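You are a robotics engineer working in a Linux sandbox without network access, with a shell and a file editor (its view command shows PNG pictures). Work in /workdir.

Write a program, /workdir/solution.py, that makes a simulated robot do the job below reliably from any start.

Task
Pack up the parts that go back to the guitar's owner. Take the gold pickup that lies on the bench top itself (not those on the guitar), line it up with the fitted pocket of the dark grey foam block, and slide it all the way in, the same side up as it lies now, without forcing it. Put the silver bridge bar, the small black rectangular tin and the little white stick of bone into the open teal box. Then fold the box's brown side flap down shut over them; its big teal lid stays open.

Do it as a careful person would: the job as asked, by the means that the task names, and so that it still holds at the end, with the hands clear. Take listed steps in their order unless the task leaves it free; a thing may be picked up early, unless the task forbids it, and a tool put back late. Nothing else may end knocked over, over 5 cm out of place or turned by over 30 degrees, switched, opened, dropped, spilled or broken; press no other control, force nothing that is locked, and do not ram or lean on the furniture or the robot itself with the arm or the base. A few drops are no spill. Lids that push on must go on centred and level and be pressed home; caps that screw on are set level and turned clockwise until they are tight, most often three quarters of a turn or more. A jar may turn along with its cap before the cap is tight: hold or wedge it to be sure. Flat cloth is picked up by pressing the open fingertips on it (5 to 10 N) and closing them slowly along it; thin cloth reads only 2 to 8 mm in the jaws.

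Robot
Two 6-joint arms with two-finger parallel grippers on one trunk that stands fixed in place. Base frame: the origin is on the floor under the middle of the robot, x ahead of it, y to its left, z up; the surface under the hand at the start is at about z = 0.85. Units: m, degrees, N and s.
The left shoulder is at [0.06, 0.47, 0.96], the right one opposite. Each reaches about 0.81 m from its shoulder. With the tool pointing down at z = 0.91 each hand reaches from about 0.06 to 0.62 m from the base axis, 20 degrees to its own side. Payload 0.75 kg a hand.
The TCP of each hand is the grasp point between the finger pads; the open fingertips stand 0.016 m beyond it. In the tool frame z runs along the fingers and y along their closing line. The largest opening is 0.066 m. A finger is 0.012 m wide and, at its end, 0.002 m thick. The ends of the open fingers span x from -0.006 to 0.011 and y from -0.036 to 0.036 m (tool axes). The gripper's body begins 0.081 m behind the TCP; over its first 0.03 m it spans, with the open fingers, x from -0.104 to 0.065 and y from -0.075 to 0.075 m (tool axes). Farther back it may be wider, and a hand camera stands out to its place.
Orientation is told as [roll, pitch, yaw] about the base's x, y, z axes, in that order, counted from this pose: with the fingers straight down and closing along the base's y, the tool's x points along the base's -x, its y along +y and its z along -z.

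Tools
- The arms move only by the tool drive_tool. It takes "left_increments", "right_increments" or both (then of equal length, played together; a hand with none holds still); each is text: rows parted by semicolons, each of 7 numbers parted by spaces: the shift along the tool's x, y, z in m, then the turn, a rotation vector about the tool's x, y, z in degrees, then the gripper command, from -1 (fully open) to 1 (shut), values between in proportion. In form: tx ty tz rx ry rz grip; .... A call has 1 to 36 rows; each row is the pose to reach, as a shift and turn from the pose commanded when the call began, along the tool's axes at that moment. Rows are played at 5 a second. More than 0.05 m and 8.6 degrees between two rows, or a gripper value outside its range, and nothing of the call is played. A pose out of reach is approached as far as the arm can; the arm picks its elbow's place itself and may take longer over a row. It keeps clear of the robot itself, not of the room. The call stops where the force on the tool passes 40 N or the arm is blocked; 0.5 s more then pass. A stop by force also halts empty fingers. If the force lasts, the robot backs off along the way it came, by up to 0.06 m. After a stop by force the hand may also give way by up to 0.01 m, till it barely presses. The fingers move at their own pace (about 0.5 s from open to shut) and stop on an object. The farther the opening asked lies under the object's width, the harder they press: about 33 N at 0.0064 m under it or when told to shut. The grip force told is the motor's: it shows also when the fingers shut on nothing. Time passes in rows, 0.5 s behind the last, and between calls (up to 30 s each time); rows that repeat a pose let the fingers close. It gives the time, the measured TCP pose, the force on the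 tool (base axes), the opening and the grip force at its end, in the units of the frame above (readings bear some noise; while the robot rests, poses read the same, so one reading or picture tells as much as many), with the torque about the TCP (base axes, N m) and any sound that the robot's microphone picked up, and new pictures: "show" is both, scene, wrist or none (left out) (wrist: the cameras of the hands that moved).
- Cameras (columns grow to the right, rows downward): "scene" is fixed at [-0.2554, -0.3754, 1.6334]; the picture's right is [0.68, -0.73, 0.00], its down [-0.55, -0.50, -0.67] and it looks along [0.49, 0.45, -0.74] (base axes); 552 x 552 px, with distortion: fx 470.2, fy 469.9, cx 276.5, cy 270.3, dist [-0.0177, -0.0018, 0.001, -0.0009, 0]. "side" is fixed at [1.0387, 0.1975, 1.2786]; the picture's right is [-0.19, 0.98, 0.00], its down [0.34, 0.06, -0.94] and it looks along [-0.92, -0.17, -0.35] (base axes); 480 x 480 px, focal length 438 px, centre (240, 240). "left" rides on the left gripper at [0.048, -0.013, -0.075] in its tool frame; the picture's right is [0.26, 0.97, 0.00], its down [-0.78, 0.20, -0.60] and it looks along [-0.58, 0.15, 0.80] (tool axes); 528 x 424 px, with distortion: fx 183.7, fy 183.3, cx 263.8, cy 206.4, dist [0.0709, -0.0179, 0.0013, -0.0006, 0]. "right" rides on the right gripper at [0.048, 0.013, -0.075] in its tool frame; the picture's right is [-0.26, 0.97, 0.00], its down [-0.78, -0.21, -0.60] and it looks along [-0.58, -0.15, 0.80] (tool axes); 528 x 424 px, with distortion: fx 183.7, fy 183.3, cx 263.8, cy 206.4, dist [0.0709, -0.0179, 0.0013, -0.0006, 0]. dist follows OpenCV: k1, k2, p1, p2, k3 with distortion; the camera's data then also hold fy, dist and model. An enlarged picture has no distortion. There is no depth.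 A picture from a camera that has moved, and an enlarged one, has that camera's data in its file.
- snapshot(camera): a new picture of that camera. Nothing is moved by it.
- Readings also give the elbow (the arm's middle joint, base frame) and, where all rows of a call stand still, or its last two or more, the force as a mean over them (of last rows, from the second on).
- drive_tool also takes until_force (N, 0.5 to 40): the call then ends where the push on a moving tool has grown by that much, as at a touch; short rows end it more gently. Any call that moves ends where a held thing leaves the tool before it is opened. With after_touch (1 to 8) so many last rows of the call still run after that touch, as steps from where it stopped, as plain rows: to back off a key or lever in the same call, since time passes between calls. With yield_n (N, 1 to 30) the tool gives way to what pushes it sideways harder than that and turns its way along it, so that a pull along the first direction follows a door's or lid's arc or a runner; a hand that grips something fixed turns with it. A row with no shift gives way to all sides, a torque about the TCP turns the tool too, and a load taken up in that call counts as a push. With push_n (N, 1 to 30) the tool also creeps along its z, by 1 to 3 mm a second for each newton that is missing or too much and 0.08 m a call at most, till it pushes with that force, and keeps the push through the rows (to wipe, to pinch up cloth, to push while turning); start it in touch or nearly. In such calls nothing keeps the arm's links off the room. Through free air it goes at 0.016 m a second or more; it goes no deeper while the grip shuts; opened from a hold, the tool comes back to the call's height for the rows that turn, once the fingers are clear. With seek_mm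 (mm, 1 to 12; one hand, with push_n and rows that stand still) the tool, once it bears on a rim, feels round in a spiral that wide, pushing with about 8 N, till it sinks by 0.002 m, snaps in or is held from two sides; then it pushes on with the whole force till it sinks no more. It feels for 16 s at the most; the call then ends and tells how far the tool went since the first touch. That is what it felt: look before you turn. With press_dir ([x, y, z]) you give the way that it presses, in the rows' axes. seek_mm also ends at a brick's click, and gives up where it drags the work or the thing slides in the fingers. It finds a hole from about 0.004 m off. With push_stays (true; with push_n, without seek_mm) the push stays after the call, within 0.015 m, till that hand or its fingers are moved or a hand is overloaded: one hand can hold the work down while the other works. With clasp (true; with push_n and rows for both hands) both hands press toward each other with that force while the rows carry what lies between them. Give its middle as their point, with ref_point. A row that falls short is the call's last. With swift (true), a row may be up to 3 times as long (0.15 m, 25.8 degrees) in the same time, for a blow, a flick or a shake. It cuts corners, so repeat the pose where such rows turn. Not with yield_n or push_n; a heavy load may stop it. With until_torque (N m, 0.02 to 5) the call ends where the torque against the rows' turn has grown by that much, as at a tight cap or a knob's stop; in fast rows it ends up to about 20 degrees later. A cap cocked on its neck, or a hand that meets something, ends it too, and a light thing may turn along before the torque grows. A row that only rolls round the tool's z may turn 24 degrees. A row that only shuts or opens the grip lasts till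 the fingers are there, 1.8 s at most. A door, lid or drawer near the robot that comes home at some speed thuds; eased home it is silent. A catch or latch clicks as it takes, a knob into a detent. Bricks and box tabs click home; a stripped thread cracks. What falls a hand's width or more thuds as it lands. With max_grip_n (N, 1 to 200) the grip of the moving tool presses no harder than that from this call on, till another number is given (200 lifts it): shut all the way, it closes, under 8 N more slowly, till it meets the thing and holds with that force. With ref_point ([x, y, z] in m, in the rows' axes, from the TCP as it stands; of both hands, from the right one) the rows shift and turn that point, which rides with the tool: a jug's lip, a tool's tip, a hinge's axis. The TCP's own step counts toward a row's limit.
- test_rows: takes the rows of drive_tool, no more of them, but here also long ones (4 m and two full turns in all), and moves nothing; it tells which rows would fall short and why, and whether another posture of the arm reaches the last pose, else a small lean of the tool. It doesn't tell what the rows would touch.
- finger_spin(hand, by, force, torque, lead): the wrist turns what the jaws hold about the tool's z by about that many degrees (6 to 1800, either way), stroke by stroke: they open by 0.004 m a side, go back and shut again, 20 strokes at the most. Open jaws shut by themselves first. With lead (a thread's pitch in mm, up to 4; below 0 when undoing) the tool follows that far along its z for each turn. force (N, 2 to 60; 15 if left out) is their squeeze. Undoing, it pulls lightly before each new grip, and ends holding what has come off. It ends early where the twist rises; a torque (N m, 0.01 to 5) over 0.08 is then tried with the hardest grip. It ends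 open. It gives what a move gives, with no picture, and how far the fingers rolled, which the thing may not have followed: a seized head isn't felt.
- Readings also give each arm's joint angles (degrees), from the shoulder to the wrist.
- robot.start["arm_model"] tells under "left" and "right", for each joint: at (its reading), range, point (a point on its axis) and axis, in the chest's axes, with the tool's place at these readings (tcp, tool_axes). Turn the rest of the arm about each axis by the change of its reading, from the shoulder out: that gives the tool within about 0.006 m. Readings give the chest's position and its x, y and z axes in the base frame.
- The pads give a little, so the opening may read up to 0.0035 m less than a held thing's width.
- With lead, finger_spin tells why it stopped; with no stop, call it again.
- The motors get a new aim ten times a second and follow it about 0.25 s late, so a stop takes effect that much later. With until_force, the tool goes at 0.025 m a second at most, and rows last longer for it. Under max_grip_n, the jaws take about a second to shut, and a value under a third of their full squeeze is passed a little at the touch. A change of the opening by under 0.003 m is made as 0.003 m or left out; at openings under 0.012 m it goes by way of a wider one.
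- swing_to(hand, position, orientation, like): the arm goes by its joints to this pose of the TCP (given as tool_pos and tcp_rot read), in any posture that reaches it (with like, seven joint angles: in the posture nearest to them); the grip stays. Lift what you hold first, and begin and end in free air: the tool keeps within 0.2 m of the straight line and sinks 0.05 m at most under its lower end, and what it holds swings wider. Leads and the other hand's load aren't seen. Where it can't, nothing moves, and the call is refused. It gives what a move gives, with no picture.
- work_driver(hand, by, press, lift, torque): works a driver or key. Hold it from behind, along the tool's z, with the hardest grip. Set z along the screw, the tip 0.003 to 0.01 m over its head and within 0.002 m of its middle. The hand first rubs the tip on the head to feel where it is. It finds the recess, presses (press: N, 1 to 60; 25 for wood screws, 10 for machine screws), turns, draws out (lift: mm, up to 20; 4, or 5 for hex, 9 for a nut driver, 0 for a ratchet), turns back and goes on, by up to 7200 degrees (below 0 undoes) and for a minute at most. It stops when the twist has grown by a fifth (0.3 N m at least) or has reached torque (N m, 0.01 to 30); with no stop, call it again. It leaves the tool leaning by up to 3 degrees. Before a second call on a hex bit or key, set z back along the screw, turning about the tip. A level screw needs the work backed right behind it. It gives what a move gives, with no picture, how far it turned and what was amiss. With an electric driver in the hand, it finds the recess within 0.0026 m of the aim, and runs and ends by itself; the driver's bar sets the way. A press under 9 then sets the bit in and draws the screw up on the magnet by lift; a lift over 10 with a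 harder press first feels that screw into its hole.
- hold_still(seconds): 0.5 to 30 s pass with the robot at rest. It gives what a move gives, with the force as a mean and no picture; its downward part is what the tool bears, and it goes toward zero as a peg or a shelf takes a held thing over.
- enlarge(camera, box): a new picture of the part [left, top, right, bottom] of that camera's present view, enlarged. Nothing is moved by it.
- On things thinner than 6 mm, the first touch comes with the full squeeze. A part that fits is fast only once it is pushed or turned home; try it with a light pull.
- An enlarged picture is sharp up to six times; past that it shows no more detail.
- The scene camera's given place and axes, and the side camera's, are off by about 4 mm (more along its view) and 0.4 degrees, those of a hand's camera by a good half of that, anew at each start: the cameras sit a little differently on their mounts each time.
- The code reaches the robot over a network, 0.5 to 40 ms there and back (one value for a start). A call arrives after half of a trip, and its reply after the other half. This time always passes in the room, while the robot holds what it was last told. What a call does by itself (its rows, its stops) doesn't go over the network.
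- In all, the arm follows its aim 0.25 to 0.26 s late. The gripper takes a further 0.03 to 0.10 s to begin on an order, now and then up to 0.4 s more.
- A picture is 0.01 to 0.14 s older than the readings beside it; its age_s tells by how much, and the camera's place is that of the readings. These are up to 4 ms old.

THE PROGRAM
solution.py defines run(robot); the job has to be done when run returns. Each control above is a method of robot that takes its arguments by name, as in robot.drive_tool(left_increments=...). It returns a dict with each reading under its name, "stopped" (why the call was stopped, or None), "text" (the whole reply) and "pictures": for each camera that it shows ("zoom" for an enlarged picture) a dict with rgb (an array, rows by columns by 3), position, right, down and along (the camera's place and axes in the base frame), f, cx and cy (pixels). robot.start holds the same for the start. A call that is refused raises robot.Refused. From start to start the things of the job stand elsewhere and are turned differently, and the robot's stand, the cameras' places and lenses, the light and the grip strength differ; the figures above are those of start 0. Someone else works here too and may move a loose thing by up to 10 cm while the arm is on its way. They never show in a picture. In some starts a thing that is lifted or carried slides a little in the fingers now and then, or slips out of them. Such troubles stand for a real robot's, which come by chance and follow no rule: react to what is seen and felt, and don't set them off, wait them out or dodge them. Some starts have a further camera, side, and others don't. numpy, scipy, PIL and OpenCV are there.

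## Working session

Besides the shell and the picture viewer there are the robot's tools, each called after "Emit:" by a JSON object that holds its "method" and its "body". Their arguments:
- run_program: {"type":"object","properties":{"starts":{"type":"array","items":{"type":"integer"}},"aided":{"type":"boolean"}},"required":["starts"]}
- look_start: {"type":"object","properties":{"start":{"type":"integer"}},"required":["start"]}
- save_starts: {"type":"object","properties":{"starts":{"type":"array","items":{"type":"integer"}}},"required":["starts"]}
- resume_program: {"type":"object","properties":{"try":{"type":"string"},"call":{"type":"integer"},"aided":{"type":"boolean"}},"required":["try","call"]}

Start 0 reads:
time: 0.0
left_tool_pos: [0.2807, 0.0746, 1.0947]
left_tcp_rot: [0.6, 0.3, 0.0]
left_contact_force: [-0.6, -0.9, 0.2]
left_ft_torque: [0.03, -0.01, -0.03]
left_width: 0.0661
left_grasp_force: 0.0
left_joint angles: [60.9, 21.6, 0.0, 53.5, 0.0, 105.7, 60.8]
left_elbow: [0.1411, 0.325, 1.217]
right_tool_pos: [0.3516, -0.2272, 1.0669]
right_tcp_rot: [-0.4, 0.4, 0.1]
right_contact_force: [0.3, 0.2, 0.5]
right_ft_torque: [0.0, 0.0, -0.02]
right_width: 0.0661
right_grasp_force: 0.1
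right_joint angles: [39.8, 4.3, 0.0, 83.5, 0.0, 92.9, 39.7]
right_elbow: [0.123, -0.418, 1.2551]
chest position: [0.0, -0.0, 0.9597]
chest axes: [[1.0, 0.0, 0.0], [0.0, 1.0, 0.0], [0.0, 0.0, 1.0]]
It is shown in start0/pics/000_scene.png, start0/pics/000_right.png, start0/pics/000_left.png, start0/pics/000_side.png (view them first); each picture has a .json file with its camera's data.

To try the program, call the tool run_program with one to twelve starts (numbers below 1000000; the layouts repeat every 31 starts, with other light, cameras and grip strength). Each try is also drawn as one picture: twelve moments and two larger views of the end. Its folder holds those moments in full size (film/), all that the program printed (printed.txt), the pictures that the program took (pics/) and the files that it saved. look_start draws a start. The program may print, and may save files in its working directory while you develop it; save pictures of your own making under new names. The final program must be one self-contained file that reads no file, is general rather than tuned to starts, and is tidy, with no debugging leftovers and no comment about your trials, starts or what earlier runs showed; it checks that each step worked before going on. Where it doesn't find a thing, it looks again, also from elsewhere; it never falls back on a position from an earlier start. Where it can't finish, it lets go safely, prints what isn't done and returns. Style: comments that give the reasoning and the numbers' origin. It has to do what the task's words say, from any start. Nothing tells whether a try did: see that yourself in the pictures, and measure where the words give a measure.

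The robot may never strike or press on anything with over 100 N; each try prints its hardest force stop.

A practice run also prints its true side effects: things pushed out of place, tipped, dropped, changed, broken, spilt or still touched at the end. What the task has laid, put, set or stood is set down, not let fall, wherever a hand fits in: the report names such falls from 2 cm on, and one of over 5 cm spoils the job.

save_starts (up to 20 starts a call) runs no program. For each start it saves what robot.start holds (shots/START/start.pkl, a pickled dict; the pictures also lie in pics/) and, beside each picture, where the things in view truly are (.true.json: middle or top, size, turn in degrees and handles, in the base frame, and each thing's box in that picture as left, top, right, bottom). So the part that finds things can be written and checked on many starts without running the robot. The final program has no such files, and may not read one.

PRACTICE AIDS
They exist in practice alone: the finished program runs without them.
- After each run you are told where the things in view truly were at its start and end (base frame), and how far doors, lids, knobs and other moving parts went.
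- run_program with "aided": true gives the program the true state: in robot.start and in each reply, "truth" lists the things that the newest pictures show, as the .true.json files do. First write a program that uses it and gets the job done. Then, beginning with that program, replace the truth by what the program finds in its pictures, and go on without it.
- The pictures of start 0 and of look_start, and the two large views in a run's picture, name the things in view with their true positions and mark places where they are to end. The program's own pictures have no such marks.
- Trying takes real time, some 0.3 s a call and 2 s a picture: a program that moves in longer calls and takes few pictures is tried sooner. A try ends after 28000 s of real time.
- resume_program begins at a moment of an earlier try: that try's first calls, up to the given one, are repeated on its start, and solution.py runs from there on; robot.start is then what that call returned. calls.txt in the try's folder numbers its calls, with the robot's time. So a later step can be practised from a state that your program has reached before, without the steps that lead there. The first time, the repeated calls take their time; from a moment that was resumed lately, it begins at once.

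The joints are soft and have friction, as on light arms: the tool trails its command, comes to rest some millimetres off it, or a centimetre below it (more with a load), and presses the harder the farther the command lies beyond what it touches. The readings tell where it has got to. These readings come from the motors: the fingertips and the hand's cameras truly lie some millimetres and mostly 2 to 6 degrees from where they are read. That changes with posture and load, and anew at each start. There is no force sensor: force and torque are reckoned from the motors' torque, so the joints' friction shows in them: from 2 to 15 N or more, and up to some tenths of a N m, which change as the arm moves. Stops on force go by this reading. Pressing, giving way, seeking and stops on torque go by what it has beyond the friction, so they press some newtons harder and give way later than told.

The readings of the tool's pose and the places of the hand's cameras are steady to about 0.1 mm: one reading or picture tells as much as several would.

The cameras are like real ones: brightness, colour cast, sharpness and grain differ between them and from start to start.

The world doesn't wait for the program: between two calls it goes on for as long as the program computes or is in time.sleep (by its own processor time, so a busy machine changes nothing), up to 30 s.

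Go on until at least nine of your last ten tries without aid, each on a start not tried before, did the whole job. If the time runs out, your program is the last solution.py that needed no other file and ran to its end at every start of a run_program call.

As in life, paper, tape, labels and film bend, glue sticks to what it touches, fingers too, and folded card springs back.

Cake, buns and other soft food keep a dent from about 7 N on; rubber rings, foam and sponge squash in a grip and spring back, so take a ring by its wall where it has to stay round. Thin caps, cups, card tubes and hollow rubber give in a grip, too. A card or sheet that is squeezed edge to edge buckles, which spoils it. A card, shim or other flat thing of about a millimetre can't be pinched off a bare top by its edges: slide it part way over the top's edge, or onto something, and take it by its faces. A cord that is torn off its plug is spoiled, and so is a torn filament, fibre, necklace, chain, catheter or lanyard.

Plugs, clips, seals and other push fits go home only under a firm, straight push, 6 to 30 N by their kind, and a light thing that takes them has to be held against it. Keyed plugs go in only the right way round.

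```bash
cd /workdir; ls -laR . | head -50; cat start0/pics/*.json; nproc; python3 -c "import cv2,scipy,numpy;print(cv2.__version__,scipy.__version__,numpy.__version__)"
```

```text
.:
total 16
drwxr-xr-x  4 agent agent 4096 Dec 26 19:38 .
drwxr-xr-x 22 root  root  4096 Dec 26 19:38 ..
drwxr-xr-x  2 agent agent 4096 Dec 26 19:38 pics
drwxr-xr-x  3 agent agent 4096 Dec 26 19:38 start0

./pics:
total 8
drwxr-xr-x 2 agent agent 4096 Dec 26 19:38 .
drwxr-xr-x 4 agent agent 4096 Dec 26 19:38 ..

./start0:
total 12
drwxr-xr-x 3 agent agent 4096 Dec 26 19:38 .
drwxr-xr-x 4 agent agent 4096 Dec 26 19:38 ..
drwxr-xr-x 2 agent agent 4096 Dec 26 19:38 pics

./start0/pics:
total 1444
drwxr-xr-x 2 agent agent   4096 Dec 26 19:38 .
drwxr-xr-x 3 agent agent   4096 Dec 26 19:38 ..
-rw-r--r-- 1 agent agent    272 Jan  1  1970 000_left.json
-rw-r--r-- 1 agent agent 313236 Jan  1  1970 000_left.png
-rw-r--r-- 1 agent agent    278 Jan  1  1970 000_right.json
-rw-r--r-- 1 agent agent 292083 Jan  1  1970 000_right.png
-rw-r--r-- 1 agent agent    278 Jan  1  1970 000_scene.json
-rw-r--r-- 1 agent agent 463729 Jan  1  1970 000_scene.png
-rw-r--r-- 1 agent agent    197 Jan  1  1970 000_side.json
-rw-r--r-- 1 agent agent 374030 Jan  1  1970 000_side.png
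{"position": [0.2341, 0.062, 1.17], "right": [-0.2565, 0.9664, 0.012], "down": [0.7779, 0.1991, 0.596], "along": [0.5737, 0.1623, -0.8028], "f": 183.7, "cx": 263.8, "cy": 206.4, "fy": 183.3, "dist": [0.0709, -0.0179, 0.0013, -0.0006, 0], "model": "radial", "age_s": 0.038}{"position": [0.304, -0.2138, 1.1422], "right": [0.2533, 0.9673, -0.0087], "down": [0.7803, -0.1991, 0.5929], "along": [0.5718, -0.1569, -0.8052], "f": 183.7, "cx": 263.8, "cy": 206.4, "fy": 183.3, "dist": [0.0709, -0.0179, 0.0013, -0.0006, 0], "model": "radial", "age_s": 0.03}{"position": [-0.2554, -0.3754, 1.6334], "right": [0.6792, -0.7339, 0.0], "down": [-0.5453, -0.5046, -0.6693], "along": [0.4912, 0.4546, -0.743], "f": 470.2, "cx": 276.5, "cy": 270.3, "fy": 469.9, "dist": [-0.0177, -0.0018, 0.001, -0.0009, 0], "model": "radial", "age_s": 0.048}{"position": [1.0387, 0.1975, 1.2786], "right": [-0.186, 0.9825, 0.0], "down": [0.3414, 0.0646, -0.9377], "along": [-0.9213, -0.1744, -0.3475], "f": 438.5, "cx": 240.0, "cy": 240.0, "age_s": 0.043}2
4.12.0 1.16.1 2.3.5
```

View /workdir/start0/pics/000_scene.png

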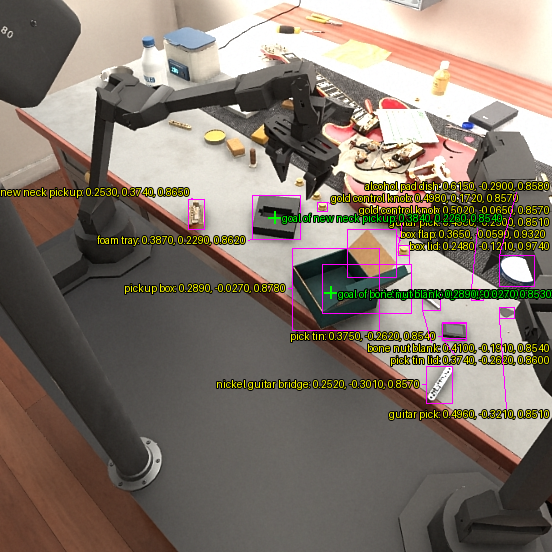

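View /workdir/start0/pics/000_right.png

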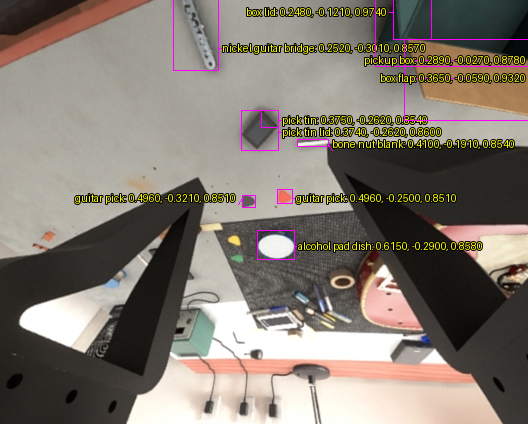

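View /workdir/start0/pics/000_left.png

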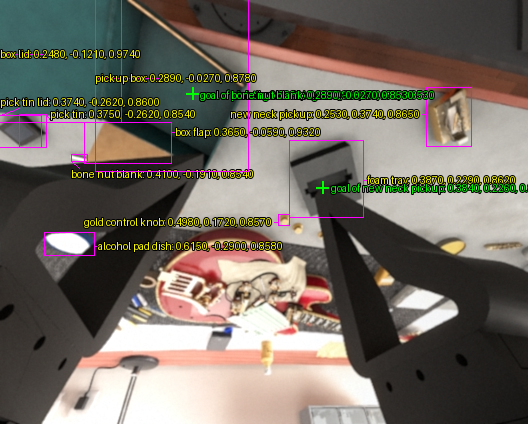

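View /workdir/start0/pics/000_side.png

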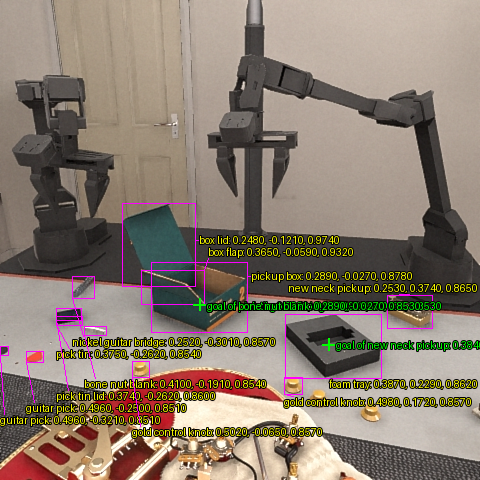

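Emit:
{"method": "save_starts", "body": {"starts": [0,1,2,3,4,5,6,7,8,9,10,11,12,13,14,15,16,17,18,19]}}

```text
shots/0: start.pkl, pics/000_scene.true.json, pics/000_right.true.json, pics/000_left.true.json, pics/000_side.true.json
shots/1: start.pkl, pics/000_scene.true.json, pics/000_right.true.json, pics/000_left.true.json, pics/000_side.true.json
shots/2: start.pkl, pics/000_scene.true.json, pics/000_right.true.json, pics/000_left.true.json, pics/000_side.true.json
shots/3: start.pkl, pics/000_scene.true.json, pics/000_right.true.json, pics/000_left.true.json, pics/000_side.true.json
shots/4: start.pkl, pics/000_scene.true.json, pics/000_right.true.json, pics/000_left.true.json, pics/000_side.true.json
shots/5: start.pkl, pics/000_scene.true.json, pics/000_right.true.json, pics/000_left.true.json, pics/000_side.true.json
shots/6: start.pkl, pics/000_scene.true.json, pics/000_right.true.json, pics/000_left.true.json, pics/000_side.true.json
shots/7: start.pkl, pics/000_scene.true.json, pics/000_right.true.json, pics/000_left.true.json, pics/000_side.true.json
shots/8: start.pkl, pics/000_scene.true.json, pics/000_right.true.json, pics/000_left.true.json, pics/000_side.true.json
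shots/9: start.pkl, pics/000_scene.true.json, pics/000_right.true.json, pics/000_left.true.json, pics/000_side.true.json
shots/10: start.pkl, pics/000_scene.true.json, pics/000_right.true.json, pics/000_left.true.json, pics/000_side.true.json
shots/11: start.pkl, pics/000_scene.true.json, pics/000_right.true.json, pics/000_left.true.json, pics/000_side.true.json
shots/12: start.pkl, pics/000_scene.true.json, pics/000_right.true.json, pics/000_left.true.json, pics/000_side.true.json
shots/13: start.pkl, pics/000_scene.true.json, pics/000_right.true.json, pics/000_left.true.json, pics/000_side.true.json
shots/14: start.pkl, pics/000_scene.true.json, pics/000_right.true.json, pics/000_left.true.json, pics/000_side.true.json
shots/15: start.pkl, pics/000_scene.true.json, pics/000_right.true.json, pics/000_left.true.json, pics/000_side.true.json
shots/16: start.pkl, pics/000_scene.true.json, pics/000_right.true.json, pics/000_left.true.json, pics/000_side.true.json
shots/17: start.pkl, pics/000_scene.true.json, pics/000_right.true.json, pics/000_left.true.json, pics/000_side.true.json
shots/18: start.pkl, pics/000_scene.true.json, pics/000_right.true.json, pics/000_left.true.json, pics/000_side.true.json
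shots/19: start.pkl, pics/000_scene.true.json, pics/000_right.true.json, pics/000_left.true.json, pics/000_side.true.json
```

```bash
cd /workdir; ls -R shots/0 shots/1; cat shots/0/pics/000_scene.true.json; python3 -c "
import pickle
d=pickle.load(open('shots/0/start.pkl','rb'))
for k,v in d.items():
    if k=='pictures':
        for c,p in v.items(): print(c,{a:(b if a!='rgb' else b.shape) for a,b in p.items()})
    else: print(k,repr(v))
"
```

```text
shots/0:
pics
start.pkl

shots/0/pics:
000_left.json
000_left.png
000_left.true.json
000_right.json
000_right.png
000_right.true.json
000_scene.json
000_scene.png
000_scene.true.json
000_side.json
000_side.png
000_side.true.json

shots/1:
pics
start.pkl

shots/1/pics:
000_left.json
000_left.png
000_left.true.json
000_right.json
000_right.png
000_right.true.json
000_scene.json
000_scene.png
000_scene.true.json
000_side.json
000_side.png
000_side.true.json
{"time_s": 0.0, "things": [{"name": "new neck pickup", "centre": [0.253, 0.374, 0.865], "size": [0.085, 0.037, 0.03], "yaw": 49.0, "tilt": 0, "foot_top_z": [0.85, 0.879], "box": [188, 199, 204, 229]}, {"name": "foam tray pocket", "top": [0.384, 0.226, 0.854], "size": [0.072, 0.039], "yaw": -59.0}, {"name": "nickel guitar bridge", "centre": [0.252, -0.301, 0.857], "size": [0.084, 0.012, 0.014], "yaw": -176.0, "tilt": 0, "foot_top_z": [0.85, 0.864], "box": [426, 366, 452, 403]}, {"name": "pickup box", "top": [0.289, -0.027, 0.853], "size": [0.112, 0.116], "yaw": 157.0}, {"name": "pick tin", "centre": [0.375, -0.262, 0.854], "size": [0.044, 0.03, 0.009], "yaw": -57.0, "tilt": 0, "foot_top_z": [0.85, 0.859], "box": [442, 323, 466, 340]}, {"name": "bone nut blank", "centre": [0.41, -0.191, 0.854], "size": [0.043, 0.005, 0.008], "yaw": 82.0, "tilt": 0, "foot_top_z": [0.85, 0.858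], "box": [422, 295, 440, 310]}, {"name": "box flap", "centre": [0.365, -0.059, 0.932], "handles": [[0.381, -0.064, 0.954]], "moves": "turns", "axis": [0.39, 0.92, 0.0], "pivot": [0.375, 0.009, 0.907], "now": 126.0, "shut_open": [0.0, 170.0], "box": [347, 229, 396, 277]}, {"name": "box lid", "centre": [0.248, -0.121, 0.974], "handles": [[0.239, -0.142, 1.031]], "moves": "turns", "axis": [0.92, -0.39, 0.0], "pivot": [0.262, -0.088, 0.908], "now": 118.2, "shut_open": [0.0, 175.0], "box": [322, 264, 411, 313]}, {"name": "pick tin lid", "centre": [0.374, -0.262, 0.86], "handles": [[0.362, -0.271, 0.86]], "moves": "turns", "axis": [-0.54, 0.84, 0.0], "pivot": [0.388, -0.254, 0.86], "now": -0.0, "shut_open": [0.0, 120.0], "box": [442, 322, 466, 338]}, {"name": "pickup box", "centre": [0.289, -0.027, 0.878], "size": [0.13, 0.134, 0.056], "yaw": 157.0, "tilt": 0, "foot_top_z": [0.85, 0.906], "box": [292, 248, 379, 330]}, {"name": "guitar pick", "centre": [0.496, -0.25, 0.851], "size": [0.027, 0.03, 0.001], "yaw": -80.0, "tilt": 0, "foot_top_z": [0.85, 0.851], "box": [471, 289, 483, 300]}, {"name": "guitar pick", "centre": [0.496, -0.321, 0.851], "size": [0.027, 0.03, 0.001], "yaw": 40.0, "tilt": 0, "foot_top_z": [0.85, 0.851], "box": [499, 307, 514, 318]}, {"name": "foam tray", "centre": [0.387, 0.229, 0.862], "size": [0.111, 0.126, 0.025], "yaw": -59.0, "tilt": 0, "foot_top_z": [0.85, 0.875], "box": [252, 195, 300, 239]}, {"name": "gold control knob", "centre": [0.502, -0.065, 0.857], "size": [0.026, 0.026, 0.014], "yaw": -90.0, "tilt": 0, "foot_top_z": [0.85, 0.864], "box": [398, 245, 409, 255]}, {"name": "gold control knob", "centre": [0.498, 0.172, 0.857], "size": [0.026, 0.026, 0.014], "yaw": -90.0, "tilt": 0, "foot_top_z": [0.85, 0.864], "box": [317, 202, 327, 211]}, {"name":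 "alcohol pad dish", "centre": [0.615, -0.29, 0.858], "size": [0.08, 0.078, 0.012], "yaw": -90.0, "tilt": 0, "foot_top_z": [0.852, 0.863], "box": [499, 255, 534, 286]}]}stopped None
text 'time: 0.0\nleft_tool_pos: [0.2807, 0.0746, 1.0947]\nleft_tcp_rot: [0.6, 0.3, 0.0]\nleft_contact_force: [-0.6, -0.9, 0.2]\nleft_ft_torque: [0.03, -0.01, -0.03]\nleft_width: 0.0661\nleft_grasp_force: 0.0\nleft_joint angles: [60.9, 21.6, 0.0, 53.5, 0.0, 105.7, 60.8]\nleft_elbow: [0.1411, 0.325, 1.217]\nright_tool_pos: [0.3516, -0.2272, 1.0669]\nright_tcp_rot: [-0.4, 0.4, 0.1]\nright_contact_force: [0.3, 0.2, 0.5]\nright_ft_torque: [0.0, 0.0, -0.02]\nright_width: 0.0661\nright_grasp_force: 0.1\nright_joint angles: [39.8, 4.3, 0.0, 83.5, 0.0, 92.9, 39.7]\nright_elbow: [0.123, -0.418, 1.2551]\nchest position: [0.0, -0.0, 0.9597]\nchest axes: [[1.0, 0.0, 0.0], [0.0, 1.0, 0.0], [0.0, 0.0, 1.0]]'
time 0.0
left_tool_pos [0.2807, 0.0746, 1.0947]
left_tcp_rot [0.6, 0.3, 0.0]
left_contact_force [-0.6, -0.9, 0.2]
left_ft_torque [0.03, -0.01, -0.03]
left_width 0.0661
left_grasp_force 0.0
left_joint angles [60.9, 21.6, 0.0, 53.5, 0.0, 105.7, 60.8]
left_elbow [0.1411, 0.325, 1.217]
right_tool_pos [0.3516, -0.2272, 1.0669]
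right_tcp_rot [-0.4, 0.4, 0.1]
right_contact_force [0.3, 0.2, 0.5]
right_ft_torque [0.0, 0.0, -0.02]
right_width 0.0661
right_grasp_force 0.1
right_joint angles [39.8, 4.3, 0.0, 83.5, 0.0, 92.9, 39.7]
right_elbow [0.123, -0.418, 1.2551]
chest position [0.0, -0.0, 0.9597]
chest axes [[1.0, 0.0, 0.0], [0.0, 1.0, 0.0], [0.0, 0.0, 1.0]]
scene {'position': array([-0.2554, -0.3754,  1.6334]), 'right': array([ 0.6792, -0.7339,  0.    ]), 'down': array([-0.5453, -0.5046, -0.6693]), 'along': array([ 0.4912,  0.4546, -0.743 ]), 'f': 470.2, 'cx': 276.5, 'cy': 270.3, 'fy': 469.9, 'dist': array([-0.0177, -0.0018,  0.001 , -0.0009,  0.    ]), 'model': 'radial', 'age_s': 0.048, 'rgb': (552, 552, 3)}
right {'position': array([ 0.304 , -0.2138,  1.1422]), 'right': array([ 0.2533,  0.9673, -0.0087]), 'down': array([ 0.7803, -0.1991,  0.5929]), 'along': array([ 0.5718, -0.1569, -0.8052]), 'f': 183.7, 'cx': 263.8, 'cy': 206.4, 'fy': 183.3, 'dist': array([ 0.0709, -0.0179,  0.0013, -0.0006,  0.    ]), 'model': 'radial', 'age_s': 0.03, 'rgb': (424, 528, 3)}
left {'position': array([0.2341, 0.062 , 1.17  ]), 'right': array([-0.2565,  0.9664,  0.012 ]), 'down': array([0.7779, 0.1991, 0.596 ]), 'along': array([ 0.5737,  0.1623, -0.8028]), 'f': 183.7, 'cx': 263.8, 'cy': 206.4, 'fy': 183.3, 'dist': array([ 0.0709, -0.0179,  0.0013, -0.0006,  0.    ]), 'model': 'radial', 'age_s': 0.038, 'rgb': (424, 528, 3)}
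side {'position': array([1.0387, 0.1975, 1.2786]), 'right': array([-0.186 ,  0.9825,  0.    ]), 'down': array([ 0.3414,  0.0646, -0.9377]), 'along': array([-0.9213, -0.1744, -0.3475]), 'f': 438.5, 'cx': 240.0, 'cy': 240.0, 'age_s': 0.043, 'rgb': (480, 480, 3)}
arm_model {'left': {'at': [60.85, 21.56, 0.0, 53.49, -0.03, 105.68, 60.8], 'range': [[-175.0, 175.0], [-104.0, 70.0], [0.0, 0.0], [2.0, 178.0], [-175.0, 175.0], [-105.0, 126.0], [-175.0, 175.0]], 'point': [[0.06, 0.47, -0.048], [0.06, 0.47, 0.0], [0.06, 0.47, 0.0], [0.1407, 0.3254, 0.2571], [0.2348, 0.1566, 0.3087], [0.2818, 0.0722, 0.3345], [0.2812, 0.0734, 0.2298]], 'axis': [[0.0, 0.0, -1.0], [0.8734, 0.487, 0.0], [0.0, 0.0, 0.0], [0.8734, 0.487, 0.0], [-0.4705, 0.8438, -0.258], [0.8733, 0.4871, 0.0005], [0.0057, -0.0113, 0.9999]], 'slides': [False, False, False, False, False, False, False], 'tcp': [0.2808, 0.0745, 0.1348], 'tool_axes': [[-1.0, 0.0, 0.0049], [0.0001, 0.9999, 0.0113], [-0.0049, 0.0113, -0.9999]]}, 'right': {'at': [39.81, 4.25, 0.0, 83.47, -0.01, 92.91, 39.66], 'range': [[-175.0, 175.0], [-104.0, 70.0], [0.0, 0.0], [2.0, 178.0], [-175.0, 175.0], [-105.0, 126.0], [-175.0, 175.0]], 'point': [[0.06, -0.47, -0.0481], [0.06, -0.47, 0.0], [0.06, -0.47, 0.0], [0.1227, -0.4177, 0.2948], [0.2762, -0.2898, 0.3027], [0.353, -0.2258, 0.3067], [0.3521, -0.2266, 0.2019]], 'axis': [[0.0, 0.0, 1.0], [-0.6403, 0.7682, 0.0], [0.0, 0.0, 0.0], [-0.6403, 0.7682, 0.0], [0.7676, 0.6398, 0.0397], [-0.6403, 0.7682, -0.0001], [-0.0084, -0.0072, -0.9999]], 'slides': [False, False, False, False, False, False, False], 'tcp': [0.3514, -0.2272, 0.1069], 'tool_axes': [[-1.0, -0.0018, 0.0076], [-0.0018, 1.0, -0.0072], [-0.0076, -0.0072, -0.9999]]}}
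```

Emit:
{"method": "save_starts", "body": {"starts": [20,21,22,23,24,25,26,27,28,29,30,31,32,33,34,35,36,37,38,39]}}

```text
shots/20: start.pkl, pics/000_scene.true.json, pics/000_right.true.json, pics/000_left.true.json, pics/000_side.true.json
shots/21: start.pkl, pics/000_scene.true.json, pics/000_right.true.json, pics/000_left.true.json, pics/000_side.true.json
shots/22: start.pkl, pics/000_scene.true.json, pics/000_right.true.json, pics/000_left.true.json, pics/000_side.true.json
shots/23: start.pkl, pics/000_scene.true.json, pics/000_right.true.json, pics/000_left.true.json, pics/000_side.true.json
shots/24: start.pkl, pics/000_scene.true.json, pics/000_right.true.json, pics/000_left.true.json, pics/000_side.true.json
shots/25: start.pkl, pics/000_scene.true.json, pics/000_right.true.json, pics/000_left.true.json, pics/000_side.true.json
shots/26: start.pkl, pics/000_scene.true.json, pics/000_right.true.json, pics/000_left.true.json, pics/000_side.true.json
shots/27: start.pkl, pics/000_scene.true.json, pics/000_right.true.json, pics/000_left.true.json, pics/000_side.true.json
shots/28: start.pkl, pics/000_scene.true.json, pics/000_right.true.json, pics/000_left.true.json, pics/000_side.true.json
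shots/29: start.pkl, pics/000_scene.true.json, pics/000_right.true.json, pics/000_left.true.json, pics/000_side.true.json
shots/30: start.pkl, pics/000_scene.true.json, pics/000_right.true.json, pics/000_left.true.json, pics/000_side.true.json
shots/31: start.pkl, pics/000_scene.true.json, pics/000_right.true.json, pics/000_left.true.json, pics/000_side.true.json
shots/32: start.pkl, pics/000_scene.true.json, pics/000_right.true.json, pics/000_left.true.json, pics/000_side.true.json
shots/33: start.pkl, pics/000_scene.true.json, pics/000_right.true.json, pics/000_left.true.json, pics/000_side.true.json
shots/34: start.pkl, pics/000_scene.true.json, pics/000_right.true.json, pics/000_left.true.json, pics/000_side.true.json
shots/35: start.pkl, pics/000_scene.true.json, pics/000_right.true.json, pics/000_left.true.json, pics/000_side.true.json
shots/36: start.pkl, pics/000_scene.true.json, pics/000_right.true.json, pics/000_left.true.json, pics/000_side.true.json
shots/37: start.pkl, pics/000_scene.true.json, pics/000_right.true.json, pics/000_left.true.json, pics/000_side.true.json
shots/38: start.pkl, pics/000_scene.true.json, pics/000_right.true.json, pics/000_left.true.json, pics/000_side.true.json
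shots/39: start.pkl, pics/000_scene.true.json, pics/000_right.true.json, pics/000_left.true.json, pics/000_side.true.json
```

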